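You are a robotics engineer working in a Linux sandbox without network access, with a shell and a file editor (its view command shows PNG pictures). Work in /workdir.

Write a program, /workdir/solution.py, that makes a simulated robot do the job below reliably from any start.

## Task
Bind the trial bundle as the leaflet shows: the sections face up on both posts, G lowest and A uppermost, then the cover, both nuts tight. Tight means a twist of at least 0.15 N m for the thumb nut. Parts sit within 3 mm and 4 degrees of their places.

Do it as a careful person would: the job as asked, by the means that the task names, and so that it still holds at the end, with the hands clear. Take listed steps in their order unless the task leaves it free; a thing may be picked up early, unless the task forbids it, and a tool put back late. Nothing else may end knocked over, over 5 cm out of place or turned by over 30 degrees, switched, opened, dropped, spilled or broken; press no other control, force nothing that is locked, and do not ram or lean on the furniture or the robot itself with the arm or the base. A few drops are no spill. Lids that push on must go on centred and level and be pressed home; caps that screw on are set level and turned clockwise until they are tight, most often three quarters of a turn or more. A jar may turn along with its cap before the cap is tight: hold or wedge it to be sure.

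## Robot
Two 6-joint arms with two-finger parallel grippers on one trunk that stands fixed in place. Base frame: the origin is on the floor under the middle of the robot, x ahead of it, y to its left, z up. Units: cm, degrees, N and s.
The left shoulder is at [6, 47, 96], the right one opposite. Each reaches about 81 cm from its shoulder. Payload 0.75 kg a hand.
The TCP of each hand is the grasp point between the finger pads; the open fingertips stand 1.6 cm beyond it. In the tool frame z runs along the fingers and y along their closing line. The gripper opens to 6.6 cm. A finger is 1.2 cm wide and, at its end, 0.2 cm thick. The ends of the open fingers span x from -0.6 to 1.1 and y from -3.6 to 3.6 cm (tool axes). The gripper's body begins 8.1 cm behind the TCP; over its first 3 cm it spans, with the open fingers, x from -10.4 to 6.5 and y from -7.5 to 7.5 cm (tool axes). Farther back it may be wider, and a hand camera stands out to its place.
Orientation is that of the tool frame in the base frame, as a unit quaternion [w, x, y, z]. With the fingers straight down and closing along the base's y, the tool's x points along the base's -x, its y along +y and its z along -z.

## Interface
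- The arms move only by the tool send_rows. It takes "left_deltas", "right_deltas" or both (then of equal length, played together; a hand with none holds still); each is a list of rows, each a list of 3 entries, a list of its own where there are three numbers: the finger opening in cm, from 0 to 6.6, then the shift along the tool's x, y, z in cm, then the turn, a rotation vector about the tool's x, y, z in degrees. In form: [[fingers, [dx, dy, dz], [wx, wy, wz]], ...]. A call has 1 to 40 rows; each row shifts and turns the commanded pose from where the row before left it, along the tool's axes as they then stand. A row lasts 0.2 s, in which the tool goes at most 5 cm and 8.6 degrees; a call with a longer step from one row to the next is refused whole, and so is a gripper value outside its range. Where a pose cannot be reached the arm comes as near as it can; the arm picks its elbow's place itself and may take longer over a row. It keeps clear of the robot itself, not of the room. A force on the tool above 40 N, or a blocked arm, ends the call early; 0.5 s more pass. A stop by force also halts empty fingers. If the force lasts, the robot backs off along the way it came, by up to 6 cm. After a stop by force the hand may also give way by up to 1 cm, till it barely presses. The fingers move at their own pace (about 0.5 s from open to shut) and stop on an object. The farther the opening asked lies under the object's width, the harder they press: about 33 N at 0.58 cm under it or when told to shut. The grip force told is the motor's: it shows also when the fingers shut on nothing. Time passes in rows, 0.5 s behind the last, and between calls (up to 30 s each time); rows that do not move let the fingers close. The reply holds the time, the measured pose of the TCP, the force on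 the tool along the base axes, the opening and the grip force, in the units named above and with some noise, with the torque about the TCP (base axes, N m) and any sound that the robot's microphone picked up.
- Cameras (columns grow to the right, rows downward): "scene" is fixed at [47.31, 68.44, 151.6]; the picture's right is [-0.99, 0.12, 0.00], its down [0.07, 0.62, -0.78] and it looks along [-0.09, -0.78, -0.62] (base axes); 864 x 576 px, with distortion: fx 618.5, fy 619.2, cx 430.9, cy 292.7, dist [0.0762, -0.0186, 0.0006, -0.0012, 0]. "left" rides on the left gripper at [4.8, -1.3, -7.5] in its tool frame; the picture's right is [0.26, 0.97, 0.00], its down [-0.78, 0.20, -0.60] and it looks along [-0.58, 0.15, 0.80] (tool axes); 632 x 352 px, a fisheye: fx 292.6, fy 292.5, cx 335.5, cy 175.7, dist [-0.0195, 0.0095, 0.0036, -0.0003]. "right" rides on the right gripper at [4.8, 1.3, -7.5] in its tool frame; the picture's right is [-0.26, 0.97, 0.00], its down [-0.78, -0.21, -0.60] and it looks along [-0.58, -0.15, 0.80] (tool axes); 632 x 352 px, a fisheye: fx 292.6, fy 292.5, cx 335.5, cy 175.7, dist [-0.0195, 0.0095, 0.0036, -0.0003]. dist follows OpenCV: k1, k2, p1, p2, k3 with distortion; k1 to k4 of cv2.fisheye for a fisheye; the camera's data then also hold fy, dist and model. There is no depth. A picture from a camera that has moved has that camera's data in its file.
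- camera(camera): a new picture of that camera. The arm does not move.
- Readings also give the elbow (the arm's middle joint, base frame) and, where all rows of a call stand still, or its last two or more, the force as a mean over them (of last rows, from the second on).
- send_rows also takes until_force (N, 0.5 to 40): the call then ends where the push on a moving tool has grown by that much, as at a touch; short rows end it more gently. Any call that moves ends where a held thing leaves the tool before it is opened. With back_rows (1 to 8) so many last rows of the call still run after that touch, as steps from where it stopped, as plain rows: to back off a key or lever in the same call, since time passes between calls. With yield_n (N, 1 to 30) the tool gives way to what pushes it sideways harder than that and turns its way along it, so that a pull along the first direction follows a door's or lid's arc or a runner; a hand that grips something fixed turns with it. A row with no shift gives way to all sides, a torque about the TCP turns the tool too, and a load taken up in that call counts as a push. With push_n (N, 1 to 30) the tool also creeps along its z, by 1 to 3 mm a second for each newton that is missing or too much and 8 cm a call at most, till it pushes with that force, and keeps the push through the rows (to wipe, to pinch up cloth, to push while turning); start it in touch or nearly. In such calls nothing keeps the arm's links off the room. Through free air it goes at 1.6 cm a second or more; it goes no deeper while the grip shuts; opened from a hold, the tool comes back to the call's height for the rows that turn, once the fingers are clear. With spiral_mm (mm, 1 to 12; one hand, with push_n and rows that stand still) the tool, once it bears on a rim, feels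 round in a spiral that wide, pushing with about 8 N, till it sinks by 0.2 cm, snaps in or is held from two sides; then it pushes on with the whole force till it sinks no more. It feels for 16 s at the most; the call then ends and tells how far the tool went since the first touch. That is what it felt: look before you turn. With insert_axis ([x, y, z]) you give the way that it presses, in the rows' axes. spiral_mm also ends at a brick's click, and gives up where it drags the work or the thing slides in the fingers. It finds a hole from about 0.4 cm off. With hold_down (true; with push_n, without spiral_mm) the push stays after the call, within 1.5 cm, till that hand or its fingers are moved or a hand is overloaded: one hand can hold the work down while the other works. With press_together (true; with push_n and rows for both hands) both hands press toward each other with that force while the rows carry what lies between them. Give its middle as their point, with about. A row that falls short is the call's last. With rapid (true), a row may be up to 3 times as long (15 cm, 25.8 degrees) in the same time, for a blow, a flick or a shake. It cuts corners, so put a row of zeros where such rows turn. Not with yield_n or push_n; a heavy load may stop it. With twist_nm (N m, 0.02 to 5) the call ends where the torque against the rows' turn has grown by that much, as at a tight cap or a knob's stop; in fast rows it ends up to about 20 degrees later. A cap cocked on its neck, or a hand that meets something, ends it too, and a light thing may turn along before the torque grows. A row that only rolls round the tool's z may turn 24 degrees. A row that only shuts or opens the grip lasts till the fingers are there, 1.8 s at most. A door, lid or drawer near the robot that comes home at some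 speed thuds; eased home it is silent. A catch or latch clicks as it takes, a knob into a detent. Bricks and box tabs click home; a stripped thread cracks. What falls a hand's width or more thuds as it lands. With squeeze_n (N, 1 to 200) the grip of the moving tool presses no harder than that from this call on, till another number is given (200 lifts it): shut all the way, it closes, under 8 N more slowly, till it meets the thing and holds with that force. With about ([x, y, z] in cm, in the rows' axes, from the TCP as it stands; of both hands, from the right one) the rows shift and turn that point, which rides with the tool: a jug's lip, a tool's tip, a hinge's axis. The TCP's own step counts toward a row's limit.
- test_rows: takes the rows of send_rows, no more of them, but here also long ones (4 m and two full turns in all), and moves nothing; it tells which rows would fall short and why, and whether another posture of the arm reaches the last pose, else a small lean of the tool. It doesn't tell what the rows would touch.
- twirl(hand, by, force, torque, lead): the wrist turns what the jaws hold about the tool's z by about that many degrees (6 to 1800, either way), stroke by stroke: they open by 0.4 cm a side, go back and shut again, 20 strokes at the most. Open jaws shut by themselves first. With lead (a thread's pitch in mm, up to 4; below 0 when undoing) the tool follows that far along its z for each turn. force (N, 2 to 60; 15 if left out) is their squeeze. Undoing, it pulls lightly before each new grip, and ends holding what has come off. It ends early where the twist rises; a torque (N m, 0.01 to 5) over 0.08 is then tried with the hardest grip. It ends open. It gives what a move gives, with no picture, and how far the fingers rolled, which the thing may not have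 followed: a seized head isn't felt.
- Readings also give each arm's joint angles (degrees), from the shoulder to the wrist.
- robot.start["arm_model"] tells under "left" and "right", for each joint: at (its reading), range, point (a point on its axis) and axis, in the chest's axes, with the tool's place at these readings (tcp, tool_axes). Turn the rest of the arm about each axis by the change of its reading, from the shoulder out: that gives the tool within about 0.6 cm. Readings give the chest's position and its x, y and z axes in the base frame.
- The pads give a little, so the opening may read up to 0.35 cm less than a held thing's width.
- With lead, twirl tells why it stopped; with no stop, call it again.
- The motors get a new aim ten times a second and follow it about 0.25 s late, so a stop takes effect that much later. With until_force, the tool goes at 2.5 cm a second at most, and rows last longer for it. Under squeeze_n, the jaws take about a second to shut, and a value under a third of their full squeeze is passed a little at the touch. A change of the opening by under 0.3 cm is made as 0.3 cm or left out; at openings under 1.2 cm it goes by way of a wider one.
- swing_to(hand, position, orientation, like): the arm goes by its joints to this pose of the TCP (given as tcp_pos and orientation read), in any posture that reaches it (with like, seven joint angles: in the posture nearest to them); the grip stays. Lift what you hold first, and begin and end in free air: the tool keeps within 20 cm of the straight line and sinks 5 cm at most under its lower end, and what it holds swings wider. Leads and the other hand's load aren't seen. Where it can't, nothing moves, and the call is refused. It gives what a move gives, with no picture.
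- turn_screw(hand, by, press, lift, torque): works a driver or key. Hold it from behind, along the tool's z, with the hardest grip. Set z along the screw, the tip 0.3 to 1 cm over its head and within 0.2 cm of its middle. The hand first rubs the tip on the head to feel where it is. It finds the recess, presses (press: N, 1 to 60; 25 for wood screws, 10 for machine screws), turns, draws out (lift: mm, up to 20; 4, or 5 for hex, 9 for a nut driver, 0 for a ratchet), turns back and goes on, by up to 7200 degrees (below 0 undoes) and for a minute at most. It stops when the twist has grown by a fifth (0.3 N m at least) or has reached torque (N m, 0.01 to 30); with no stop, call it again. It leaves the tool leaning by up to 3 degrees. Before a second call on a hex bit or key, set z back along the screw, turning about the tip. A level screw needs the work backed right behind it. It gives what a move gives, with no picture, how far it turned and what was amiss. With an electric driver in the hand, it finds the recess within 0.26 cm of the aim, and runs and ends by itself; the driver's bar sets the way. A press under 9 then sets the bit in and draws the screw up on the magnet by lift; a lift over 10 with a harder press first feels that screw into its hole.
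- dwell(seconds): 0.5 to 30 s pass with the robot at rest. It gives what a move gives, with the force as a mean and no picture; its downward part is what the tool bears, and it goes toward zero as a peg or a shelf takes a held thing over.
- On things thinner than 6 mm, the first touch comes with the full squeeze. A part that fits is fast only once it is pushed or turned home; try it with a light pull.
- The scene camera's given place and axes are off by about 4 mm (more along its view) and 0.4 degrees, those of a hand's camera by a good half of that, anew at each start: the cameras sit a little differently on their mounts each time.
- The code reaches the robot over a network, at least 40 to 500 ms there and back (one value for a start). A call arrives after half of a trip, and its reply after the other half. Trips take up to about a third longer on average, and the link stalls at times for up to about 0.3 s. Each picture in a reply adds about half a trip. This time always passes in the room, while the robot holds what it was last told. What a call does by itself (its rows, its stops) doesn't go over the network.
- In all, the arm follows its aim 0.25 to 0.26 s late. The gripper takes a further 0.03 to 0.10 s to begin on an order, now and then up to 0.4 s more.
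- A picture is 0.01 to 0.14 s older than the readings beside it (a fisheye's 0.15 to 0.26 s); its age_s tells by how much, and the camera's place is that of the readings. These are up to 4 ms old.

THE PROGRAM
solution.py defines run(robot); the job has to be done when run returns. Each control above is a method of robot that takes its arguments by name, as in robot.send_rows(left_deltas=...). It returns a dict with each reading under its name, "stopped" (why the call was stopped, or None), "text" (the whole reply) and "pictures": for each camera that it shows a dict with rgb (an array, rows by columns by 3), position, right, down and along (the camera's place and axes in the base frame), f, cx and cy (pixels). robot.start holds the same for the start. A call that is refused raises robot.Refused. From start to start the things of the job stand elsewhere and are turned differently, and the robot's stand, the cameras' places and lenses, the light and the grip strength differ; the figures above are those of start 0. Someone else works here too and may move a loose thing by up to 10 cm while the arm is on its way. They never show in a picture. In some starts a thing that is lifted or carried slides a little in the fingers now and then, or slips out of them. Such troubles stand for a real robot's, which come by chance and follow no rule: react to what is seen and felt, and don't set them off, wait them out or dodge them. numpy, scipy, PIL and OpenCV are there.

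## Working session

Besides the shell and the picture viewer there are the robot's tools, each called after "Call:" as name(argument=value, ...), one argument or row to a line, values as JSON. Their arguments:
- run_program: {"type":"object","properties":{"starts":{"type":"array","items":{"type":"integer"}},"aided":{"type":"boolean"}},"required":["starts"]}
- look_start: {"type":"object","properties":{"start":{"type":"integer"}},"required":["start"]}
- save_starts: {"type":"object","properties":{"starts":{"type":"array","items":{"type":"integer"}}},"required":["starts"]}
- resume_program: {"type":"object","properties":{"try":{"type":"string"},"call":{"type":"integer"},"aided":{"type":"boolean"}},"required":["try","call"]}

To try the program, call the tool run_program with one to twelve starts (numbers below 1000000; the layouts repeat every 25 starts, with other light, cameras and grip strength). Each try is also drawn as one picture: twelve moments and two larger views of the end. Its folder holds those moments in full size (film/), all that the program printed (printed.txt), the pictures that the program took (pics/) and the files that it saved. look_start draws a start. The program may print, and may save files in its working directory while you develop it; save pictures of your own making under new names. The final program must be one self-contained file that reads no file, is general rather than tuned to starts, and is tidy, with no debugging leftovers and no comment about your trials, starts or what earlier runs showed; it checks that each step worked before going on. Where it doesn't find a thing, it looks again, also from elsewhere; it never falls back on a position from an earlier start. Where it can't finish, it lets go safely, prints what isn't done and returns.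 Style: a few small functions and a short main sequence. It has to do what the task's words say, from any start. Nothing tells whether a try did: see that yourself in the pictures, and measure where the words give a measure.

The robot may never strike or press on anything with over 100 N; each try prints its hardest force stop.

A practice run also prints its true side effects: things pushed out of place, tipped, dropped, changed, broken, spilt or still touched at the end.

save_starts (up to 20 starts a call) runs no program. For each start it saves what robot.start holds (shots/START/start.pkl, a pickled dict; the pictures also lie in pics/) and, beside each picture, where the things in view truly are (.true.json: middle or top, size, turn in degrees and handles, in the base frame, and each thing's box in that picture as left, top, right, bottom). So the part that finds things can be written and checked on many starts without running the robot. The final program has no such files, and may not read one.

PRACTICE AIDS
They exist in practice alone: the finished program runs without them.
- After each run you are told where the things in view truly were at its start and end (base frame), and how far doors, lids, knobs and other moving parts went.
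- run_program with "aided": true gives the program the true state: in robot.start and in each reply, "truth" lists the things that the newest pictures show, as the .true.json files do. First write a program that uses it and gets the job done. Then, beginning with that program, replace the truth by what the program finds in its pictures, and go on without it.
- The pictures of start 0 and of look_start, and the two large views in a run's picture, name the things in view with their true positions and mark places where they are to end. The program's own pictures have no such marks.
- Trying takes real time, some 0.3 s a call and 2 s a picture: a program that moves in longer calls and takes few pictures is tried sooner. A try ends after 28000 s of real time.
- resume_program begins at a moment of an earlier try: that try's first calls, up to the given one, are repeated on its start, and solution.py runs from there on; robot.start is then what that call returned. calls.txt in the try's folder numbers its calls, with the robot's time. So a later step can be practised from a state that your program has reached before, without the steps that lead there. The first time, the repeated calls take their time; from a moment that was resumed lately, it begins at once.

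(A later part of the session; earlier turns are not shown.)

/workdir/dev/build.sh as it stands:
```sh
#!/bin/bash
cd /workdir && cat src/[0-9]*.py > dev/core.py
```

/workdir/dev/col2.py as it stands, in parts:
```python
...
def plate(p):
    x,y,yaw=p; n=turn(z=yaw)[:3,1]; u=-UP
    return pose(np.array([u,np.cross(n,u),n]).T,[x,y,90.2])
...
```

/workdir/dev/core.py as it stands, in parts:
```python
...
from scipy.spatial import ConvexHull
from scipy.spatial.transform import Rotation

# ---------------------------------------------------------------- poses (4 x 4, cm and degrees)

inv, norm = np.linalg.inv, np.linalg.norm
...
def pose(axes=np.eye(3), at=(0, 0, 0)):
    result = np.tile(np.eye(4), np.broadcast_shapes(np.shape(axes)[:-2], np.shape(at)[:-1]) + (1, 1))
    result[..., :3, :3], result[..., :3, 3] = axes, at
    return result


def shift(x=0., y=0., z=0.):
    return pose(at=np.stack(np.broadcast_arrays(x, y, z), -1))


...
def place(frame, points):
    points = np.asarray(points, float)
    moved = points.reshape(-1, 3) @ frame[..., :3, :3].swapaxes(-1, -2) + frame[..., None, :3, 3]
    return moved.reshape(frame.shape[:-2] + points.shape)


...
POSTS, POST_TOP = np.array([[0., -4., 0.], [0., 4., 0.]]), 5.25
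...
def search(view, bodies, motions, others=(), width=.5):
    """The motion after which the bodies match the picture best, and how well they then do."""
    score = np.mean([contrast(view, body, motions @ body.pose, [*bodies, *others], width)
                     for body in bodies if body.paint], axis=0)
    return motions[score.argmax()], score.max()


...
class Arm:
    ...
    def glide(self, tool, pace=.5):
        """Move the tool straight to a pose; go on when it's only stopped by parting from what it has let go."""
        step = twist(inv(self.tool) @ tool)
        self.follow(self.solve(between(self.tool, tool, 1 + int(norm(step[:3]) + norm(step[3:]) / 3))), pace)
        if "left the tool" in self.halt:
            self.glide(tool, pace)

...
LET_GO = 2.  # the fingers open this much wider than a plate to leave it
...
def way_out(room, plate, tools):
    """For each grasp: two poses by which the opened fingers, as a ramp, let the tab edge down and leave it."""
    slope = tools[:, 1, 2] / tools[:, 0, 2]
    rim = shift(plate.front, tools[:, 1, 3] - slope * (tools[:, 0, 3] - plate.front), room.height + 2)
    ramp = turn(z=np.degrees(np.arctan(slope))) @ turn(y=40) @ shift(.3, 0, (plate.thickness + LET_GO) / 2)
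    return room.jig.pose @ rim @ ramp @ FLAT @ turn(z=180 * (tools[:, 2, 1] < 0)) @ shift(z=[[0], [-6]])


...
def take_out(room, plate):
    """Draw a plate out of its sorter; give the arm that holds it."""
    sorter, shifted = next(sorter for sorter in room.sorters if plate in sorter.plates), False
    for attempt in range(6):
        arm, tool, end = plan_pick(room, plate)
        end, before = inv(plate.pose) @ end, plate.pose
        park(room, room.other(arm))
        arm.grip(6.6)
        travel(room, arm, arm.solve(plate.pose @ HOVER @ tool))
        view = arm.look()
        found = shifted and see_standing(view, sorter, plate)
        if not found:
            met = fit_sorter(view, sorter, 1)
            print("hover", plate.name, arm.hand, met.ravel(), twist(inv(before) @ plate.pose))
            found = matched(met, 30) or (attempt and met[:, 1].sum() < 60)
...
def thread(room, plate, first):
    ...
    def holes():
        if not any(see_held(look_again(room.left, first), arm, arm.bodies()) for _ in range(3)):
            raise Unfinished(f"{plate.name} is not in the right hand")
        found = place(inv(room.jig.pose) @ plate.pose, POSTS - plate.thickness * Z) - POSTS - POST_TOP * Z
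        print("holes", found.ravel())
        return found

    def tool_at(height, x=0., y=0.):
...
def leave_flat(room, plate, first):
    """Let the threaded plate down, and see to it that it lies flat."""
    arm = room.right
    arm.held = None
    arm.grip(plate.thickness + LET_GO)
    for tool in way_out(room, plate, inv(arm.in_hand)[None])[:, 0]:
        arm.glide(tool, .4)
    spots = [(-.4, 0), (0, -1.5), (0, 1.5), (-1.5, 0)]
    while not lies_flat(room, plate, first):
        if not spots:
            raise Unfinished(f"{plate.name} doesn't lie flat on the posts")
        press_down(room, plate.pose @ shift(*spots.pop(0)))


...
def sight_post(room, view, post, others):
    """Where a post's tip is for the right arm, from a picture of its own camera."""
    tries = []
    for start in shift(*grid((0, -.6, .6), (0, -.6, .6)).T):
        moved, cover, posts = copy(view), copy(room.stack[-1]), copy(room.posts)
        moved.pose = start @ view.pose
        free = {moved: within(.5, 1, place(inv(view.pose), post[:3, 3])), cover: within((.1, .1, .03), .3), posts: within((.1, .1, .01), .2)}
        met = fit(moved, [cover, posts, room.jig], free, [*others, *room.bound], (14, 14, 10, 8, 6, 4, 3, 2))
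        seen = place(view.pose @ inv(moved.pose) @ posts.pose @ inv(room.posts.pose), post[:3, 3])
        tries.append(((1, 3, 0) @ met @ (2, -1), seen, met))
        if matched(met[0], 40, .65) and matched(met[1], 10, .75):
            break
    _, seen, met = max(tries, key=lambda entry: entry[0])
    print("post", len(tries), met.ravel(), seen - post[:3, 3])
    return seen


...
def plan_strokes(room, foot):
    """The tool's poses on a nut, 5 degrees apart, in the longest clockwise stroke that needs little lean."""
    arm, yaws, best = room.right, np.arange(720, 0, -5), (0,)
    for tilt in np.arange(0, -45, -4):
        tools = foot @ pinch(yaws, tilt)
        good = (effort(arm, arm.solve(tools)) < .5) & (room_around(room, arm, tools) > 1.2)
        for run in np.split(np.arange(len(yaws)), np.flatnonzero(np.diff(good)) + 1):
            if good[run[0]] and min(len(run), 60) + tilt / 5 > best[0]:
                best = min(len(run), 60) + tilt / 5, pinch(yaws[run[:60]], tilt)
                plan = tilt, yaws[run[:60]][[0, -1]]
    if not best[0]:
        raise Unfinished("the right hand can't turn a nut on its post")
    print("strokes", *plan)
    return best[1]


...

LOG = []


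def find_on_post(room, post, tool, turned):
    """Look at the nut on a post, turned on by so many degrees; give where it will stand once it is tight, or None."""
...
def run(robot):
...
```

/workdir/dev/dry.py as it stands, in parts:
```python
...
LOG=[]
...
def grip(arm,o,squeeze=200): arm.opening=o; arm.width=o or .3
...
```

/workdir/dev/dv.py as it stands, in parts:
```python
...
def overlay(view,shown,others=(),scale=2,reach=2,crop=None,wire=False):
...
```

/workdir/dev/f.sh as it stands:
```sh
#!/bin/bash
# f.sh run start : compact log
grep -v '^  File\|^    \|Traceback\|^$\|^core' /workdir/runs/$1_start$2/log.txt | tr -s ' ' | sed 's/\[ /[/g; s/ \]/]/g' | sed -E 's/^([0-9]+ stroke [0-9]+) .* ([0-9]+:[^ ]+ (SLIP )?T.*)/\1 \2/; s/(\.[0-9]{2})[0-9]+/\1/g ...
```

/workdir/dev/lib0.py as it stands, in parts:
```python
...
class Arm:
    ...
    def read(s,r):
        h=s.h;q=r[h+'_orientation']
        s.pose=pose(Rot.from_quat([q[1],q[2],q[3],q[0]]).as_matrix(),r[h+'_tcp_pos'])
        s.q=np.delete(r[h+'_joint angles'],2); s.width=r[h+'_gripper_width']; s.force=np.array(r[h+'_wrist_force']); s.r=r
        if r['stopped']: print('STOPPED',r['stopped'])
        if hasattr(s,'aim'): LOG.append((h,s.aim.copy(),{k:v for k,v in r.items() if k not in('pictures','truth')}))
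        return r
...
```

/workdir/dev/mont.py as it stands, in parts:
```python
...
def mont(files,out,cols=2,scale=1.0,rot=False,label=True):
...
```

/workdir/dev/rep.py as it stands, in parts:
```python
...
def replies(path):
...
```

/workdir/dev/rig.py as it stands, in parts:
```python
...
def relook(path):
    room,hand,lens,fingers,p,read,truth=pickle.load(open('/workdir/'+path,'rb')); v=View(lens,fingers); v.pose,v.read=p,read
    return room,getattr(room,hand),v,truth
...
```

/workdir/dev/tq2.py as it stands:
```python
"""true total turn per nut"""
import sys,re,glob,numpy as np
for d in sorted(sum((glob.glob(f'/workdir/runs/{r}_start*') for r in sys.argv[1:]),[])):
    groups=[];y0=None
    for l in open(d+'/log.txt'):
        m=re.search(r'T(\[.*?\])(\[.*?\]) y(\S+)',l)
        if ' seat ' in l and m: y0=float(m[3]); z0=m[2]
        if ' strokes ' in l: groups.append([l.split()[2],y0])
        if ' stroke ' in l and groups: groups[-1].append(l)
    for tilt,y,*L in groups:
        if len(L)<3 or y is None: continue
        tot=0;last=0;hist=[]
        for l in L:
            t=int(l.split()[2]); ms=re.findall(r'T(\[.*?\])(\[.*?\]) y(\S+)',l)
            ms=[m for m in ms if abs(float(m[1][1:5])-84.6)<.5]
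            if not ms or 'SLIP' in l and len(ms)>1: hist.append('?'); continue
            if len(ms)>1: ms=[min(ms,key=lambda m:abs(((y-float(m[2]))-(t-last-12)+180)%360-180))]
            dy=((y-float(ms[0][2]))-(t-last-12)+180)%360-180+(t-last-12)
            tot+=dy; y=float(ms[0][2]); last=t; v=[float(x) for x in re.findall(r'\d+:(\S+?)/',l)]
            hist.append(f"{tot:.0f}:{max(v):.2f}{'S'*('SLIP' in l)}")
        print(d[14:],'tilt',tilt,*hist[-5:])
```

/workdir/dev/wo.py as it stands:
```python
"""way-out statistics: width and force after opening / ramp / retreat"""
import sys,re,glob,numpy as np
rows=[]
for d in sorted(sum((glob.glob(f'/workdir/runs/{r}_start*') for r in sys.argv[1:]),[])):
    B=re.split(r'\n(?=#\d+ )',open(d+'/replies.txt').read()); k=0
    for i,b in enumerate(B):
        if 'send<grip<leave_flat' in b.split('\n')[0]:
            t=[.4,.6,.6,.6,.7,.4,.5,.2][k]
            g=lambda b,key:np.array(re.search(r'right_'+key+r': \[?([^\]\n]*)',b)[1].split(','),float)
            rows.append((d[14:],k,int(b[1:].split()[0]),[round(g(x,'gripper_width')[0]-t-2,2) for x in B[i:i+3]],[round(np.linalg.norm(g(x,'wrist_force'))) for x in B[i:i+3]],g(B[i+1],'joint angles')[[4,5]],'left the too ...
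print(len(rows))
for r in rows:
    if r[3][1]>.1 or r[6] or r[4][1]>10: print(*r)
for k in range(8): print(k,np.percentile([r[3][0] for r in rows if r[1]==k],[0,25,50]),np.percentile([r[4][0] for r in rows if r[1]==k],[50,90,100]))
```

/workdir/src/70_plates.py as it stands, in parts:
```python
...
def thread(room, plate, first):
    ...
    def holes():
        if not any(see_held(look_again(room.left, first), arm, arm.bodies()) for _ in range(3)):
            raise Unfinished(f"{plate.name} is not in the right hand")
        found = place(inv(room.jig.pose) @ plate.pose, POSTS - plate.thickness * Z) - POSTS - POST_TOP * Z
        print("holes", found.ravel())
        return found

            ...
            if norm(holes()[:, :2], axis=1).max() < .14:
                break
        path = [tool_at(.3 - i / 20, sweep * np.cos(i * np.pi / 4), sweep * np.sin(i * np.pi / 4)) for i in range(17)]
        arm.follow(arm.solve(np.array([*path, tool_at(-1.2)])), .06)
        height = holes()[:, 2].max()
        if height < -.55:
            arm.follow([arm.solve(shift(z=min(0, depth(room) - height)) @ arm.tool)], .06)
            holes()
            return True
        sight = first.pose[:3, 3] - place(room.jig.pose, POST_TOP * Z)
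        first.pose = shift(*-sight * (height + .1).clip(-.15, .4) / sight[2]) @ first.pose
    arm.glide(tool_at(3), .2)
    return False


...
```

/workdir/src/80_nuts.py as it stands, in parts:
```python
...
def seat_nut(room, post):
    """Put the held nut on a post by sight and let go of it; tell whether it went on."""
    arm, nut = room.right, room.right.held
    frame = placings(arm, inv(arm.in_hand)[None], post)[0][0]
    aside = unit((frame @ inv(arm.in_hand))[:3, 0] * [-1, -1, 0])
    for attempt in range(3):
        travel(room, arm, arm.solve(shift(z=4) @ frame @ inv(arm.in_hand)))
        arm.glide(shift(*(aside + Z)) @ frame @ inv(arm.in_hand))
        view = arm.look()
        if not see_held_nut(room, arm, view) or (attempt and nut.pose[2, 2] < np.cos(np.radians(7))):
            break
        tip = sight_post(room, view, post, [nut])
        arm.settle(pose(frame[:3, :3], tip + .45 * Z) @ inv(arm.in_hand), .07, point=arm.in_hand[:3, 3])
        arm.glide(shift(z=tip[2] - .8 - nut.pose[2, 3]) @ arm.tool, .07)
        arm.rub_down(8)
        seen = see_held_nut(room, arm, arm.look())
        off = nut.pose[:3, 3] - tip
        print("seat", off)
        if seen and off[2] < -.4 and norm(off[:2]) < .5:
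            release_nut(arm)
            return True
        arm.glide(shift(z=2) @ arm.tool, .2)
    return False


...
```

View /workdir/view/a.png

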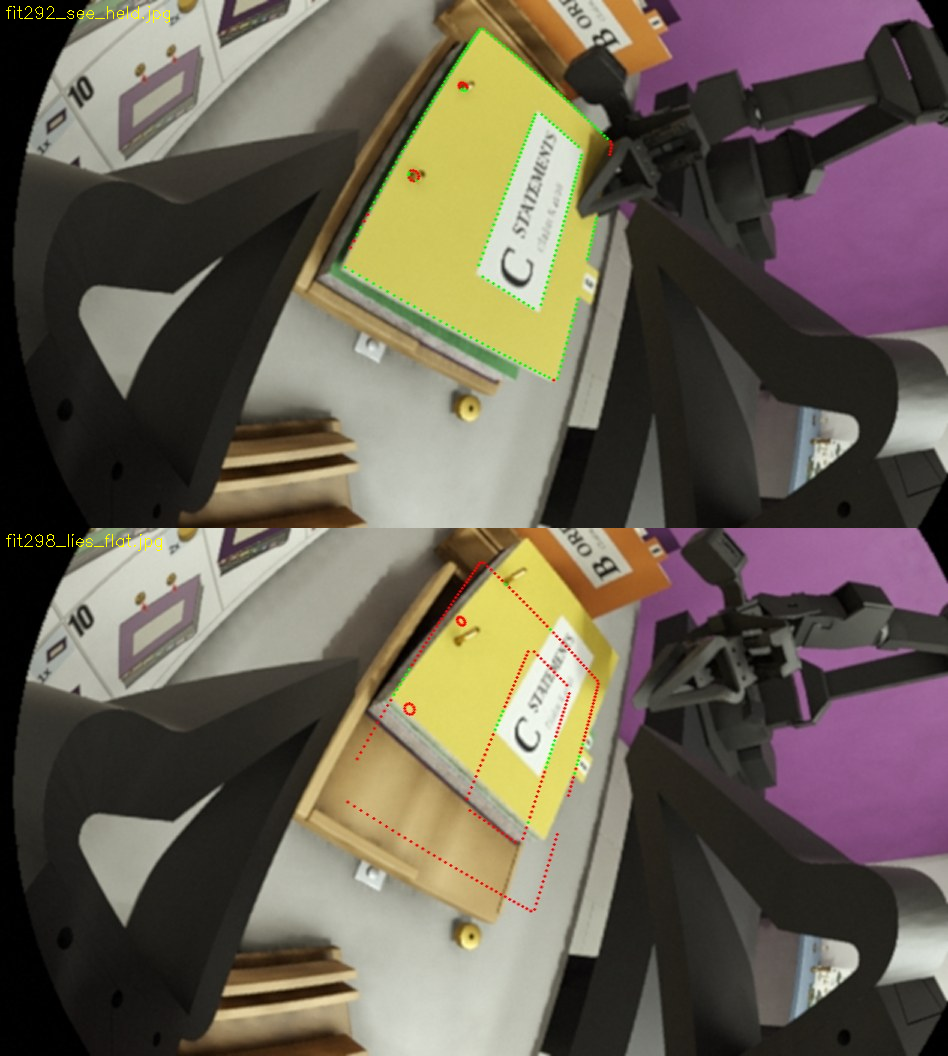

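```bash
cd /workdir && python3 - <<'EOF'
import re,glob
def sub(path,a,b):
    s=open(path).read(); assert s.count(a)==1,(path,a,s.count(a)); open(path,'w').write(s.replace(a,b))
P='src/70_plates.py'; N='src/80_nuts.py'
sub(P,"shift(.3, 0, (plate.thickness + LET_GO) / 2)","shift(.3 - .8 * abs(slope), 0, (plate.thickness + LET_GO) / 2)")
sub(P,'''    arm.grip(plate.thickness + LET_GO)
    for tool in way_out(room, plate, inv(arm.in_hand)[None])[:, 0]:
        arm.glide(tool, .4)
''','''    for tool, wider in zip(way_out(room, plate, inv(arm.in_hand)[None])[:, 0], (LET_GO, LET_GO + .8)):
        arm.grip(plate.thickness + wider)
        arm.glide(tool, .4)
''')
sub(P,'''        end, before = inv(plate.pose) @ end, plate.pose
''','''        end = inv(plate.pose) @ end
        before = plate.pose  # dbg
''')
sub(P,'''        found = place(inv(room.jig.pose) @ plate.pose, POSTS - plate.thickness * Z) - POSTS - POST_TOP * Z
        print("holes", found.ravel())
        return found
''','''        print("holes", (place(inv(room.jig.pose) @ plate.pose, POSTS - plate.thickness * Z) - POSTS - POST_TOP * Z).ravel())
        return place(inv(room.jig.pose) @ plate.pose, POSTS - plate.thickness * Z) - POSTS - POST_TOP * Z
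''')
sub(N,'''        tries.append(((1, 3, 0) @ met @ (2, -1), seen, met))
''','''        tries.append(((1, 3, 0) @ met @ (2, -1), seen))
''')
sub(N,'''    _, seen, met = max(tries, key=lambda entry: entry[0])
    print("post", len(tries), met.ravel(), seen - post[:3, 3])
    return seen
''','''    print("post", len(tries), met.ravel(), max(tries, key=lambda entry: entry[0])[1] - post[:3, 3])
    return max(tries, key=lambda entry: entry[0])[1]
''')
sub(N,'''LOG = []


''','')
sub('src/00_head.py','from scipy.spatial.transform import Rotation\n','from scipy.spatial.transform import Rotation\nLOG = []  # dbg\n')
sub(N,"plan = tilt, yaws[run[:60]][[0, -1]]","plan = tilt, yaws[run[:60]][[0, -1]]  # dbg")
sub('dev/wo.py',"g=lambda b,key","B[i+2]=B[i+3] if 'grip<' in B[i+2][:30] else B[i+2]\n            g=lambda b,key")
open('dev/final.py','w').write('''"""strip the debug lines -> /workdir/final.py"""
import re
L=[l for l in open('/workdir/dev/core.py') if not re.match(r'\\s*(print\\("[a-z]+",|LOG\\.)',l) and not l.rstrip().endswith('# dbg')]
s=re.sub(r'\\n{4,}','\\n\\n\\n',''.join(L)).rstrip()+'\\n'
open('/workdir/final.py','w').write(s); compile(s,'final','exec'); print(len(s.splitlines()),'lines;',[l.strip()[:30] for l in s.splitlines() if 'print' in l or 'LOG' in l])
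''')
EOF
dev/build.sh; python3 dev/final.py; python3 -m pyflakes final.py 2>&1 | head; cd dev; timeout 550 python3 dry.py '[15,24,1,4]' 2>&1 | tail -5; cd ..; grep -c "refind" runs/0{38,40}_start*/replies.txt | grep -v ":0"; dev/f.sh 040 25 150 | sed -n '/== r/,$p' | grep -v " stroke \|spots" | head -50
```

```text
1581 lines; ['print("The bundle is bound.")', 'print(f"Stopped, as {reason}. ']
python3.13: No module named pyflakes
15 | 28s travel 6959 | [ 5. 19. 21.] 28 | [ 7. 17. 19.] 27 | [ 6. 19. 15.] 25
24 | 23s travel 7288 | [ 5. 19. 21.] 28 | [ 5. 20. 16.] 26 | [-18.  20.  17.] 32
1 | 22s travel 6336 | [-16.  23.  21.] 35 | [-19.  16.  17.] 30 | margin 1.5 route<travel<watch_posts<w | [-18.  20.  17.] 32
4 | 21s travel 6421 | [ 5. 19. 21.] 28 | [ 5. 20. 16.] 26 | [-18.  20.  17.] 32
== r at call 465 cpu 49
470 nut 0 [54 54] [38.21 -22.1 73.99] [0. -0. 1.] 
470 pinch right [316.6 -20.37 -0.] 2.77 0.45 [48.21 32.66 108.19 -30.14 43.87 114.39]
474 nut 0 [54 54] [38.09 -22.18 74.] [0. -0. 1.] T[38.1, -22.7][74.0, 75.3] y101 t0
479 grip 2.18 [0.14 0.07 0.19 -0.14 0.12 -0.12]
484 nut 0 [41 43] [60.49 -12.88 86.08] [0. 0.01 1.] T[60.4, -13.6][85.9, 87.3] y175 t1
484 post 1 [59 83 17 19 0 0] [0.04 0.07 0.3]
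 RUB 492 it sank and bears again, or is held fro [-0.03, 0.02, -0.62]
494 nut 0 [34 36] [59.86 -13.3 84.92] [-0.01 -0. 1.] T[59.8, -14.0][84.8, 86.1] y-173 t0
494 seat [0.18 0.04 -0.84] T[59.8, -14.0][84.8, 86.1] y-173 t0
496 strokes -36 [450 335]
501 nut 8 [53 54] [59.9 -13.27 84.97] [0. -0. 1.] T[59.8, -14.0][84.8, 86.1] y-173 t0
== n0 at call 677 cpu 57
681 nut 0 [52 54] [57.7 -24.21 73.99] [0. -0. 1.] 
681 pinch right [83.09 -12.54 -0.05] 1.78 1.85 [19.67 53.13 64.02 13.21 57.82 -70.03]
685 nut 0 [54 54] [58.08 -24.28 74.01] [-0. 0. 1.] T[58.0, -25.0][74.0, 75.3] y-169 t0
690 grip 2.07 [-0.09 0.19 -0.03 0.01 0.03 0.29]
694 nut 0 [38 42] [51.61 -9.33 87.18] [-0. -0.01 1.] T[51.5, -10.0][87.1, 88.5] y156 t1
699 pinch right [6.71 -33.25 0.01] 3.03 0.73 [46.71 37.25 79.11 -32.07 41.6 60.12]
702 nut 0 [52 54] [51.63 -9.64 84.23] [-0. -0. 1.] T[51.5, -10.2][84.3, 85.6] y156 t0
705 grip 2.07 [-0.15 0.01 0.01 0.57 0.04 0.05]
710 nut 5 [31 43] [59.99 -4.89 86.38] [0.01 0.02 1.] T[60.0, -5.5][86.2, 87.5] y-159 t0
710 post 1 [56 62 14 18 0 0] [0.12 -0.05 0.15]
 RUB 720 it sank and bears again, or is held fro [0.28, 0.47, -0.58]
c
722 nut 15 [22 36] [60.25 -4.76 84.61] [-0.06 -0.04 1.] T[59.7, -5.9][84.8, 86.1] y-159 t0
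722 seat [0.5 0.7 -0.99] T[59.7, -5.9][84.8, 86.1] y-159 t0
728 nut 0 [24 40] [60.61 -4.52 86.48] [0. 0.02 1.] T[60.1, -5.6][86.6, 88.1] y-157 t4
728 post 1 [53 57 16 18 0 0] [0.04 0.1 0.23]
 RUB 738 it sank and bears again, or is held fro [0.16, 0.08, -0.51]
c
740 nut 7 [12 20] [59.95 -5.2 85.09] [0.08 0.08 0.99] T[59.7, -6.1][85.2, 87.1] y-154 t15
740 seat [0.5 0.32 -0.96] T[59.7, -6.1][85.2, 87.1] y-154 t15
746 nut 20 [18 32] [60.1 -4.58 86.78] [-0. -0. 1.] T[59.5, -5.7][86.8, 88.7] y-155 t16
749 nut 34 [12 24] [51. -9.24 87.08] [0.43 0. 0.9] T[51.0, -9.8][87.7, 89.7] y161 t17
754 pinch right [6.71 -33.25 0.01] 3.03 0.73 [46.71 37.25 79.11 -32.07 41.6 60.12]
757 nut 5 [52 54] [51.11 -9.17 84.26] [-0. -0. 1.] T[51.0, -9.7][84.3, 85.6] y160 t0
760 grip 2.07 [-0.04 0.11 -0. 0.09 -0.15 0.23]
765 nut 5 [28 43] [60.05 -4.99 86.33] [0.02 0.02 1.] T[60.2, -5.5][86.1, 87.5] y-160 t1
765 post 1 [56 62 14 18 0 0] [0.05 0.05 0.21]
 RUB 775 it sank and bears again, or is held fro [-0.05, -0.09, -0.61]
777 nut 0 [37 42] [59.67 -5.38 84.93] [-0. 0.01 1.] T[59.7, -5.9][84.8, 86.1] y-158 t0
777 seat [-0.02 -0.02 -0.73] T[59.7, -5.9][84.8, 86.1] y-158 t0
779 strokes -44 [435 360]
784 nut 0 [50 54] [59.74 -5.34 84.95] [0. -0. 1.] T[59.7, -5.9][84.8, 86.1] y-158 t0
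== n1 at call 1006 cpu 76
```

```bash
cd /workdir && sed -i 's/norm(off\[:2\]) < .5/norm(off[:2]) < .9/' src/80_nuts.py && dev/build.sh && python3 dev/tq2.py 040; grep " stroke " runs/040_start25/log.txt | tail -5 | cut -c1-260; for s in 12 16 19 20 21 22 24 25 30 38 42; do echo "$s: $(dev/f.sh 040 $s | grep ' seat ' | sed -E 's/^[0-9]+ seat //; s/ T.*//' | tr '\n' ' ')"; done; cd dev; python3 th1.py 040 | head -14
```

```text
040_start12 tilt 0 1173:0.06 1471:0.02 1765:0.10 2060:0.11 2213:0.34
040_start12 tilt 0 1189:0.13 1484:0.13 1777:0.06 2069:0.23 2239:0.30
040_start16 tilt 0 1175:0.01 1467:0.03 1762:0.06 2052:0.09 2223:0.31S
040_start16 tilt 0 1184:0.08 1475:0.03 1770:0.05 2059:0.09 2253:0.32
040_start19 tilt -16 1713:0.06 1870:0.10 2030:0.02 2167:0.10 2290:0.43
040_start19 tilt -28 2169:0.09 2289:0.20 2397:0.27 2441:0.35S 2441:0.42S
040_start20 tilt 0 1184:0.05 1475:0.04 1770:0.06 2059:0.08 2240:0.37
040_start20 tilt 0 1170:0.01 1465:0.05 1755:0.03 2048:0.04 2307:0.36
040_start21 tilt 0 1179:0.05 1483:0.00 1768:0.04 2074:0.08 2198:0.32
040_start21 tilt 0 1190:0.00 1480:0.03 1775:0.04 2065:0.07 2259:0.34
040_start22 tilt 0 1181:0.03 1474:0.04 1769:0.03 2061:0.10 2239:0.36
040_start22 tilt 0 1133:0.12 1427:0.04 1717:0.07 2010:0.07 2277:0.31
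040_start24 tilt 0 1167:0.04 1462:0.02 1751:0.06 2049:0.12 2242:0.34
040_start24 tilt 0 1762:0.01 2052:0.03 2314:0.25 2356:0.29S 2367:0.25S
040_start25 tilt -36 2018:-0.02 2125:0.18 2213:0.22 2264:0.22S 2276:0.21S
040_start25 tilt -44 2148:0.04 2204:0.00 2247:0.20 2278:0.23S 2285:0.17S
040_start30 tilt 0 1171:0.06 1469:0.05 1760:0.05 2055:0.08 2240:0.34
040_start30 tilt 0 1170:0.06 1465:0.06 1758:0.04 2053:0.10 2280:0.36
040_start38 tilt -24 1796:0.01 1949:0.02 2096:0.00 2228:0.23 2314:0.43
040_start38 tilt -36 2018:0.05 2131:0.08 2240:0.09 2330:0.27S 2331:0.19S
040_start42 tilt 0 1171:0.04 1465:0.03 1756:-0.00 2051:0.09 2221:0.38
040_start42 tilt 0 1176:0.04 1466:0.05 1761:-0.00 2051:0.08 2263:0.34
964 stroke 2100 15:0.01/0.1/2.18 30:-0.09/0.1/2.18 45:-0.08/0.1/2.18 60:-0.09/0.1/2.15 75:0.04/0.1/2.15  T[59.6, -6.1][84.3, 85.6] y-146 t0
974 stroke 2175 15:-0.06/0.1/2.18 30:-0.03/0.1/2.18 45:-0.12/0.1/2.07 60:-0.03/0.1/2.07 75:0.00/0.1/2.07  T[59.7, -6.1][84.3, 85.6] y158 t0
986 stroke 2250 15:0.16/0.1/2.18 30:-0.07/0.1/2.18 45:-0.03/0.2/2.07 60:0.06/0.2/2.07 75:0.20/0.1/2.07  T[59.7, -6.1][84.3, 85.6] y115 t0
996 stroke 2325 15:0.01/0.1/2.18 30:0.07/0.1/2.07 45:0.15/0.1/2.07 60:0.22/0.1/2.11 75:0.23/0.1/2.18 SLIP T[59.6, -6.1][84.3, 85.6] y84 t0
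1004 stroke 2370 15:0.11/-0.1/2.07 30:0.17/-0.1/2.15 45:0.00/-0.0/2.18 SLIP T[59.6, -6.1][84.3, 85.6] y77 t0
12: [0.13 0. -0.97] [-0.05 -0.08 -0.79] 
16: [0.05 -0.06 -0.9] [0.24 0.25 -1.06] 
19: [0.11 0.05 -0.89] [-0.12 -0.03 -0.66] 
20: [-0.03 0.18 -0.11] [-0.08 0.2 -0.81] [0.18 -0.03 -1.25] 
21: [0.16 0.13 -0.97] [-0.06 -0.03 -0.78] 
22: [0.19 0.11 -0.84] [-0.08 -0.03 -0.68] 
24: [0.18 0.02 -0.88] [0.02 0.02 -0.87] 
25: [0.18 0.04 -0.84] [0.5 0.7 -0.99] [0.5 0.32 -0.96] [-0.02 -0.02 -0.73] 
30: [-0. 0.09 -0.72] [0.21 -0.05 -0.86] 
38: [0.22 0.16 -0.92] [0.07 0.06 -0.82] 
42: [-0.08 -0. -0.75] [0.21 0.05 -0.96] 
040_start12 G:+ F:+ E:+ D:+ C:-+ B:+ A:+ r:+ 
040_start15 G:-+ F:+ E:+ D:+ +
040_start16 G:+ F:--+ E:+ D:+ C:+ B:+ A:+ r:+ 
040_start19 G:-- F:-+ E:-+ D:-+ C:+ B:-+ A:--+ r:+ 
040_start20 G:-+ F:+ E:+ D:+ C:+ B:+ A:+ r:+ 
040_start21 G:+ F:+ E:+ D:+ C:--+ B:+ A:+ r:+ 
040_start22 G:+ F:+ E:+ D:+ C:+ B:+ A:+ r:+ 
040_start24 G:---+ F:+ E:-+ D:+ C:+ B:+ A:+ r:+ 
040_start25 G:+ F:+ E:+ D:+ C:+ B:-+ A:+ r:+ 
040_start30 G:+ F:+ E:-+ D:+ C:-----+ B:+ A:-+ r:+ 
040_start38 G:+ F:+ E:+ D:+ C:+ B:+ A:+ r:+ 
040_start42 G:+ F:+ E:+ D:-+ C:+ B:+ A:+ r:+ 
first tries 93 ok 0.8064516129032258
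ok mean/sd true-est [0.   0.03 0.15] [0.08 0.1  0.09]
```

```bash
cd /workdir && dev/f.sh 040 30 120 | sed -n '/== D/,/== C/p' | grep -v " held"; dev/f.sh 040 19 120 | sed -n '/== survey/,/== E/p' | grep -v " held";  dev/f.sh 040 24 120 | sed -n '/== survey/,/== G/p' | grep -v " held"; cd dev;  python3 th1.py 040 | tail -19
```

```text
== D at call 236 cpu 31
241 hover section C right [81 82 184 186] [0.24 0.08 -0.31 -0.18 0.54 -0.06]
264 holes [-0. -0.03 0.41 -0.03 -0.03 0.4] true [-0.12 0.1 0.57] yaw 0 tilt 4
267 holes [0.06 0.18 -0.13 0.04 0.17 -0.17] true [-0.03 0.4 0.05] yaw 0 tilt 5
271 holes [0.01 0.08 0.21 0.01 0.08 0.25] true [-0.03 0.2 0.35] yaw 0 tilt 5
274 holes [-0.01 0.12 -0.1 -0.06 0.12 -0.14] true [-0.13 0.2 0.05] yaw 0 tilt 5
284 holes [-0.01 -0.14 0.23 0.03 -0.14 0.24] true [-0.03 -0.02 0.35] yaw -1 tilt 5
287 holes [0.69 0.21 -0.16 0.56 0.21 -0.19] true [0.57 0.42 0.05] yaw 1 tilt 5
299 holes [0.03 -0.02 0.39 0.01 -0.02 0.41] true [-0.02 0.2 0.57] yaw 0 tilt 4
302 holes [0.07 0.08 -0.14 0.04 0.08 -0.2] true [-0.03 0.3 0.05] yaw 0 tilt 5
310 holes [-0.19 0.01 0.27 -0.19 0.01 0.25] true [-0.22 0.2 0.47] yaw 0 tilt 4
314 holes [0.1 0. 0.49 0.09 0. 0.51] true [-0.01 0.2 0.69] yaw 0 tilt 3
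317 holes [-0.04 0.12 -0.1 -0.05 0.12 -0.15] true [-0.13 0.3 0.05] yaw 0 tilt 5
321 holes [-0. -0.18 0.16 0.04 -0.18 0.16] true [-0.02 -0.02 0.37] yaw -1 tilt 4
331 holes [-0.22 0.15 0.33 -0.27 0.15 0.27] true [-0.32 0.3 0.47] yaw 0 tilt 4
341 holes [-0. -0.07 0.37 0. -0.07 0.35] true [-0.02 0.1 0.47] yaw 0 tilt 4
344 holes [0.01 -0.07 -0.82 0.02 -0.07 -0.85] true [-0.05 0.2 -0.69] yaw 0 tilt 7
347 holes [0.06 -0.07 -1.32 0.09 -0.07 -1.38] true [0.06 0.2 -1.17] yaw 0 tilt 6
352 lies [265 279] [0.1 0.05 0.11 0.14 0.19 -0.4] true [0.1 0.1 -2.95] yaw 0 tilt 0
== C at call 352 cpu 37
== survey at call 36 cpu 17
39 hover section G left [43 64 74 79 115 115 0 0] [0.11 0.24 0.11 0.05 -0.15 -0.14]
78 holes [-0.05 0.01 0.59 0. 0.01 0.61] true [0.09 -0.42 0.26] yaw -1 tilt 2
81 holes [0.19 -0.03 0.16 0.15 -0.03 0.28] true [0.27 -0.4 -0.] yaw 0 tilt 5
91 holes [0.07 -0.08 0.14 0.08 -0.08 0.26] true [-0.02 -0.3 0.02] yaw 0 tilt 4
94 holes [0.14 -0.09 0.03 0.16 -0.09 0.2] true [0.08 -0.3 0.02] yaw 0 tilt 4
100 holes [0.1 -0.1 -0.5 0.06 -0.1 -0.56] true [-0.05 -0.1 -0.54] yaw 0 tilt 7
104 holes [0.09 -0.14 -1.22 0.03 -0.14 -1.15] true [-0.05 -0.1 -0.94] yaw 0 tilt 7
107 holes [0.1 -0.1 -1.92 0.03 -0.11 -1.8] true [-0.07 -0.1 -1.76] yaw 0 tilt 8
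112 lies [210 270] [0.01 0. 0.06 1.05 2.32 0.32] true [0. 0.1 -5.1] yaw 0 tilt 0
== G at call 112 cpu 24
117 hover section F right [28 51 54 54 104 104 144 145] [-0.15 -0.22 0.02 0.2 -0.67 0.15]
138 holes [0.08 -0.2 0.52 0.11 -0.2 0.48] true [0.3 -0.4 0.46] yaw 0 tilt 2
142 holes [-0.06 0.07 0.59 -0.08 0.07 0.6] true [0.2 -0.2 0.56] yaw 0 tilt 2
145 holes [0.13 0.14 0. 0.13 0.14 0.12] true [0.38 -0.1 0.02] yaw 0 tilt 4
151 holes [0.08 -0.05 0.06 0.09 -0.05 0.08] true [0.08 -0.2 0.12] yaw 0 tilt 4
154 holes [-0.08 0.07 -1.06 -0.15 0.07 -1.08] true [-0.05 -0.1 -1.04] yaw 0 tilt 7
157 holes [-0.06 0.09 -1.75 -0.14 0.09 -1.78] true [-0.05 -0.1 -1.74] yaw 0 tilt 7
162 lies [210 259] [-0.01 -0.03 -0.03 0.71 1.12 0.59] true [-0.1 -0.1 -4.7] yaw 0 tilt 0
== F at call 162 cpu 27
167 hover section E left [134 134 0 0 0 0] [-0.01 -0.02 0.09 0.25 -0.66 -0.1]
207 holes [0. -0.01 0.62 -0.03 -0.01 0.59] true [0.2 -0.2 0.56] yaw 0 tilt 2
210 holes [0.09 0.11 0.05 0.07 0.11 0.13] true [0.38 -0.1 0.12] yaw 0 tilt 4
214 holes [0.14 -0.07 -0.06 0.13 -0.07 -0.01] true [0.18 -0.1 0.02] yaw 0 tilt 4
222 holes [-0.04 -0.02 0.31 -0.07 -0.02 0.31] true [-0. -0.1 0.46] yaw 0 tilt 2
225 holes [-0.07 -0.03 -1.15 -0.08 -0.03 -1.14] true [0.05 0. -1.04] yaw 0 tilt 7
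228 holes [-0.03 -0.03 -1.7 -0.03 -0.03 -1.7] true [0.05 0. -1.64] yaw 0 tilt 7
233 lies [232 265] [0.03 -0.01 0.02 0.94 1.34 0.51] true [0. 0. -4.1] yaw 0 tilt 0
== E at call 233 cpu 34
== survey at call 33 cpu 13
37 hover section G left [59 61 89 89 151 163 0 0] [0. -0.01 -0.23 0.07 -0.26 0.28]
70 holes [-0.05 0.09 0.59 -0.11 0.09 0.47] true [-0. 0.2 0.96] yaw 0 tilt 2
74 holes [-0.02 0.04 0.47 -0.04 0.04 0.47] true [0.09 -0.02 0.86] yaw -1 tilt 2
77 holes [0.05 -0.07 -0.53 0.11 -0.07 -0.41] true [0.15 -0.02 -0.14] yaw -1 tilt 7
81 holes [-0.07 0.04 0.36 -0.12 0.04 0.29] true [0.09 -0.02 0.74] yaw -1 tilt 3
84 holes [0.06 -0.1 -0.58 0.14 -0.1 -0.5] true [0.14 -0.14 -0.14] yaw -2 tilt 7
88 holes [-0.03 -0.02 0.2 -0.11 -0.02 0.07] true [0.08 0.08 0.62] yaw -1 tilt 4
91 holes [0.13 0. -0.31 0.19 -0. -0.4] true [0.36 0.06 0.08] yaw -2 tilt 6
105 holes [0.03 0.17 0.72 -0.04 0.17 0.77] true [-0.11 0.3 0.74] yaw 0 tilt 3
113 holes [-0.04 -0.09 0.49 -0.05 -0.09 0.5] true [-0.12 0.2 0.62] yaw 0 tilt 4
116 holes [-0.02 -0.11 -0.89 0.02 -0.11 -0.9] true [0.01 0.08 -0.88] yaw -1 tilt 9
119 holes [0.12 0.02 -1.11 0.15 0.02 -1.14] true [0.05 0.08 -1.14] yaw -1 tilt 7
124 lies [249 281] [-0.05 0.03 0.07 -0.47 -0.24 -0.12] true [-0. 0. -5.1] yaw 0 tilt 0
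== G at call 124 cpu 24
dist pct [23.58 29.71 31.19 32.65 39.18]
[[  0.01  -0.03   0.55   0.05   0.     0.71   7.29  17.29  18.84  12.  ]
 [ -0.01   0.08   0.59  -0.    -0.1    0.76   4.32  18.26  20.17  15.  ]
 [ -0.07   0.     0.57  -0.02   0.     0.62 -16.75  19.99  17.25  16.  ]
 [ -0.03   0.01   0.6    0.09  -0.42   0.26 -16.34  19.79  21.24  19.  ]
 [ -0.07   0.07   0.59   0.2   -0.2    0.56 -22.67  23.65  20.94  19.  ]
 [ -0.01  -0.01   0.6    0.2   -0.2    0.56 -22.13  19.16  17.26  19.  ]
 [  0.03   0.01   0.5    0.29  -0.2    0.44 -22.24  19.9   17.43  19.  ]
 [ -0.03  -0.02   0.58   0.3   -0.5    0.56 -22.22  20.87  17.34  19.  ]
 [  0.07  -0.06   0.57   0.4   -0.2    0.51 -23.17  17.56  15.77  19.  ]
 [ -0.05   0.07   0.62  -0.04   0.     0.88   8.19  21.59  23.18  20.  ]
 [  0.07  -0.06   0.21  -0.21  -0.1    0.39   4.69  19.7   15.26  21.  ]
 [ -0.03   0.04   0.47   0.09  -0.02   0.86   4.71  18.27  20.4   24.  ]
 [  0.06  -0.05   0.51  -0.11   0.2    0.74 -17.66  22.09  17.32  24.  ]
 [  0.03  -0.05   0.44  -0.01   0.     0.64 -16.17  18.98  17.65  25.  ]
 [  0.    -0.05   0.52  -0.11   0.2    0.64 -16.13  28.09  22.05  30.  ]
 [ -0.01  -0.03   0.41  -0.12   0.1    0.57 -18.67  16.02  16.28  30.  ]
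 [  0.06  -0.06   0.41  -0.11   0.1    0.69 -22.86  17.19  15.57  30.  ]
 [ -0.08  -0.01   0.51   0.08   0.     0.62 -21.59  20.23  17.52  42.  ]]
```

```bash
cd /workdir && cat > dev/th3.py <<'EOF'
import sys,re,glob,numpy as np
R={}
for d in sorted(sum((glob.glob(f'/workdir/runs/{r}_start*') for r in sys.argv[1:]),[])):
    H=[];lies=0
    for l in open(d+'/log.txt'):
        m=re.match(r'(\d+) holes \[(.*?)\]',l)
        if m: H.append(np.array(m[2].split(),float)[[2,5]].max())
        lies+=' lies ' in l
        if l.startswith('==') and len(H)>2: R.setdefault(l.split()[1],[]).append((H[-2],H[-1],lies)); H=[];lies=0
np.set_printoptions(precision=2,suppress=True,linewidth=150)
for k,v in R.items():
    v=np.array(v); print(k,np.sort(v[:,0])[::-1][[0,1,2,len(v)//2]],np.sort(v[:,1])[::-1][[0,1,2,len(v)//2,-1]],(v[:,2]>1).sum())
EOF
python3 dev/th3.py 038 040
```

```text
G [-0.7  -0.84 -0.85 -1.1 ] [-1.11 -1.2  -1.22 -1.64 -1.87] 0
F [-0.8  -0.85 -0.87 -1.11] [-1.32 -1.34 -1.36 -1.63 -1.96] 0
E [-0.57 -0.76 -0.89 -1.14] [-1.32 -1.45 -1.47 -1.63 -1.76] 0
D [-0.84 -0.86 -0.87 -1.13] [-1.3  -1.3  -1.46 -1.63 -1.87] 0
C [-0.82 -0.82 -0.83 -1.11] [-1.24 -1.25 -1.3  -1.62 -1.9 ] 1
B [-0.7  -0.75 -0.81 -1.05] [-1.35 -1.38 -1.42 -1.67 -1.9 ] 0
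A [-0.72 -0.77 -0.8  -1.07] [-1.18 -1.24 -1.4  -1.61 -1.76] 0
r [-0.65 -0.87 -0.92 -1.07] [-1.   -1.01 -1.04 -1.19 -1.36] 0
```

```bash
cd /workdir && python3 - <<'EOF'
def sub(path,a,b):
    s=open(path).read(); assert s.count(a)==1,(path,a,s.count(a)); open(path,'w').write(s.replace(a,b))
sub('src/70_plates.py','''            holes()
            return True
''','''            if holes()[:, 2].max() < -.8:
                return True
''')
EOF
dev/build.sh; cat > dev/drops.py <<'EOF'
import sys,re,glob
for d in sorted(sum((glob.glob(f'/workdir/runs/{r}_start*') for r in sys.argv[1:]),[])):
    try: B=re.split(r'\n(?=#\d+ )',open(d+'/replies.txt').read())
    except: continue
    log=open(d+'/log.txt').read()
    for i,b in enumerate(B):
        if 'left the tool' in b:
            h=re.search(r'\((\w+) hand\)',b)[1]; w=re.search(h+r'_gripper_width: (\S+)',b)[1]; n=int(b[1:].split()[0])
            if float(w)>.1: continue
            j=max(k for k in range(i) if '<grip<' in B[k][:20]); t=lambda b:float(re.search(r'clock: (\S+)',b)[1]); p=lambda b:re.search(h+r'_tcp_pos: (.*)',b)[1]
            st=re.search(rf'STOP {n} .*',log); nuts=re.findall(r"'thumb nut', (\[.*?\], \d+)",st[0]) if st else ''
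            print(d[14:],n,h,B[j].split()[1][10:],b.split()[1][12:],'dt %.1f'%(t(b)-t(B[j])),p(B[j]),p(b),nuts if 'nut' in B[j][:40] else '')
EOF
python3 dev/drops.py 028 029 03[0-9] 040
```

```text
028_start0 107 right clasp glide dt 4.5 [57.63, -33.9, 88.88] [52.31, -31.48, 106.39] 
028_start17 441 right pick_nut travel dt 3.9 [28.1, -16.92, 76.26] [30.84, -18.99, 88.29] ['[26.9, -0.3, 74.6], 0', '[31.8, -23.1, 74.6], 0']
028_start17 773 right pick_nut travel dt 6.8 [50.05, -15.95, 86.25] [49.67, -15.58, 91.57] ['[50.8, -14.0, 86.4], 4', '[51.1, -22.0, 86.1], 4']
028_start20 262 left clasp glide dt 2.2 [30.65, 6.59, 89.14] [30.34, 6.7, 94.59] 
028_start23 417 right clasp glide dt 2.1 [49.91, -55.24, 89.42] [49.85, -55.19, 94.74] 
029_start0 647 right pick_nut travel dt 4.4 [51.56, -9.21, 86.75] [59.1, -5.63, 90.89] ['[56.8, -7.0, 85.0], 0', '[59.6, -14.1, 84.9], 0']
029_start20 317 right clasp glide dt 2.4 [44.63, -44.19, 89.11] [44.94, -44.03, 94.91] 
029_start23 428 right clasp glide dt 2.3 [49.9, -55.41, 89.59] [49.9, -55.63, 94.9] Traceback (most recent call last):
  File "/workdir/dev/drops.py", line 5, in <module>
    log=open(d+'/log.txt').read()
        ~~~~^^^^^^^^^^^^^^
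FileNotFoundError: [Errno 2] No such file or directory: '/workdir/runs/030_start1/log.txt'
```

```bash
cd /workdir && python3 dev/drops.py 038 040; grep -c . runs/040_start30/log.txt; dev/f.sh 040 20 150 | sed -n '/^60[0-9]/,/^650/p' | grep -v stroke | head -14 | cut -c1-150
```

```text
038_start10 95 right clasp glide dt 2.1 [47.7, -44.95, 88.74] [47.94, -45.26, 94.61] 
038_start12 104 right clasp glide dt 2.4 [35.31, -39.68, 88.92] [35.38, -39.69, 94.64] 
038_start2 608 right screw_down stroke dt 3.0 [59.94, -24.78, 87.11] [59.87, -25.89, 86.75] 
038_start6 439 right pick_nut travel dt 5.8 [37.83, -24.36, 75.92] [47.65, -24.61, 94.45] ['[44.2, -24.2, 85.0], 0', '[37.6, -36.0, 74.6], 0']
040_start20 618 right pick_nut glide dt 2.0 [37.84, -31.51, 76.36] [38.14, -32.13, 81.45] ['[44.6, -18.9, 84.9], 0', '[38.1, -35.5, 74.6], 180']
040_start30 89 right clasp glide dt 2.5 [34.99, -50.09, 89.08] [34.99, -50.22, 95.03] 
122
605 spots [] []
608 spots [0.92] [37.56 -31.69 74.]
608 nut 0 [53 54] [37.65 -31.84 74.] [0. 0. 1.] 
608 pinch right [103.6 -8.18 -0.03] 1.72 0.24 [21.51 24.47 121.75 14.82 33.54 -94.45]
612 spots [0.89] [37.81 -31.94 74.]
612 nut 0 [51 54] [37.57 -32.01 73.96] [-0. 0. 1.] T[37.7, -31.4][74.0, 75.3] y-2 t0
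617 grip 2.04 [0.03 -0.05 -0.13 0.56 0.14 -0.02]
 STOP 618 send_rows stopped in row 4 (right hand): the held thing left the tool; the commanded pose is now the measured one [('costs sec', [37.7, -14.
618 pinch right [163.86 -0.52 -0.06] 3.49 0.07 [25.56 16.89 120.07 -1.3 42.73 119.12]
623 spots [0.76] [38.03 -35.69 74.]
623 nut 0 [42 54] [37.98 -35.83 73.96] [-0. -0. 1.] 
623 pinch right [289.69 -4.93 0.01] 1.74 0.20 [23.09 23.63 123.27 -8.8 33.71 100.74]
626 spots [0.56] [38.03 -35.44 74.]
626 nut 0 [38 54] [37.97 -35.76 73.91] [0. -0. 1.] T[38.1, -35.5][74.0, 75.3] y8 t180
```

```bash
cd /workdir && dev/f.sh 040 20 150 | sed -n '/^626 nut/,$p' | cut -c1-150 | sed -n '1,16p;$p'; dev/f.sh 040 20 150 | tail -3; cd dev; cat > u1.py <<'EOF'
from rig import *
ims=[]
for run,n,p in [('040_start20',612,(37.6,-32)),('040_start20',623,(38,-35.8)),('040_start20',626,(38,-35.8))]:
    room,arm,v,truth=relook(f'runs/{run}/look{n:03d}.pkl')
    ims.append(overlay(v,[],scale=5,crop=(np.r_[p,74.7],150),gamma=.7))
import glob
for f in sorted(glob.glob('/workdir/runs/040_start20/look6[3-9]*.pkl'))[:6]:
    room,arm,v,truth=relook(f[9:]); p=arm.held.pose[:3,3]+.7*Z if arm.held else place(room.jig.pose,[0,4,5.2])
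    ims.append(overlay(v,[],scale=5,crop=(p,150),gamma=.7)); print(f)
mont(ims,'/workdir/view/a.png',3)
EOF
python3 u1.py
```

```text
626 nut 0 [38 54] [37.97 -35.76 73.91] [0. -0. 1.] T[38.1, -35.5][74.0, 75.3] y8 t180
631 grip 2.12 [-0.1 0.04 0.17 -0.11 -0.13 0.31]
636 nut 10 [33 43] [45.22 -10.64 86.03] [0.02 0.02 1.] T[45.3, -10.1][86.4, 87.8] y123 t179
636 post 1 [57 65 19 19 0 0] [-0.14 0.06 0.05]
 RUB 646 it sank and bears again, or is held fro [-0.09, -0.45, -0.81]
648 nut 15 [25 36] [44.72 -11.45 84.25] [-0.03 -0.03 1.] T[44.7, -11.0][84.8, 86.1] y112 t180
648 seat [0.18 -0.03 -1.25] T[44.7, -11.0][84.8, 86.1] y112 t180
650 strokes 0 [565 270]
655 nut 6 [41 54] [44.77 -11.52 84.46] [-0. 0. 1.] T[44.7, -11.0][84.8, 86.1] y112 t180
660 stroke 295 295:-0.00/0.1/2.2 T[44.8, -11.0][84.7, 86.0] y178 t180
668 stroke 590 295:-0.03/-0.0/2.04 T[44.7, -11.1][84.8, 86.1] y-112 t180
678 stroke 885 295:0.02/0.1/2.16 T[44.8, -11.0][84.6, 85.9] y-47 t180
686 stroke 1180 295:0.01/-0.1/2.04 T[44.7, -11.1][84.6, 85.9] y22 t180
694 stroke 1475 295:0.05/0.1/2.16 T[44.6, -11.1][84.5, 85.8] y87 t180
702 stroke 1770 295:0.03/0.2/2.04 T[44.8, -11.0][84.4, 85.7] y157 t180
717 stroke 2065 295:0.04/0.0/2.2 T[44.8, -11.0][84.3, 85.6] y-136 t180
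== n1 at call 743 cpu 74
717 stroke 2065 295:0.04/0.0/2.2 T[44.8, -11.0][84.3, 85.6] y-136 t180
741 stroke 2335 270:0.36/0.0/2.08 T[44.8, -11.0][84.3, 85.6] y-35 t180
== n1 at call 743 cpu 74
/workdir/runs/040_start20/look636.pkl
/workdir/runs/040_start20/look648.pkl
/workdir/runs/040_start20/look655.pkl
```

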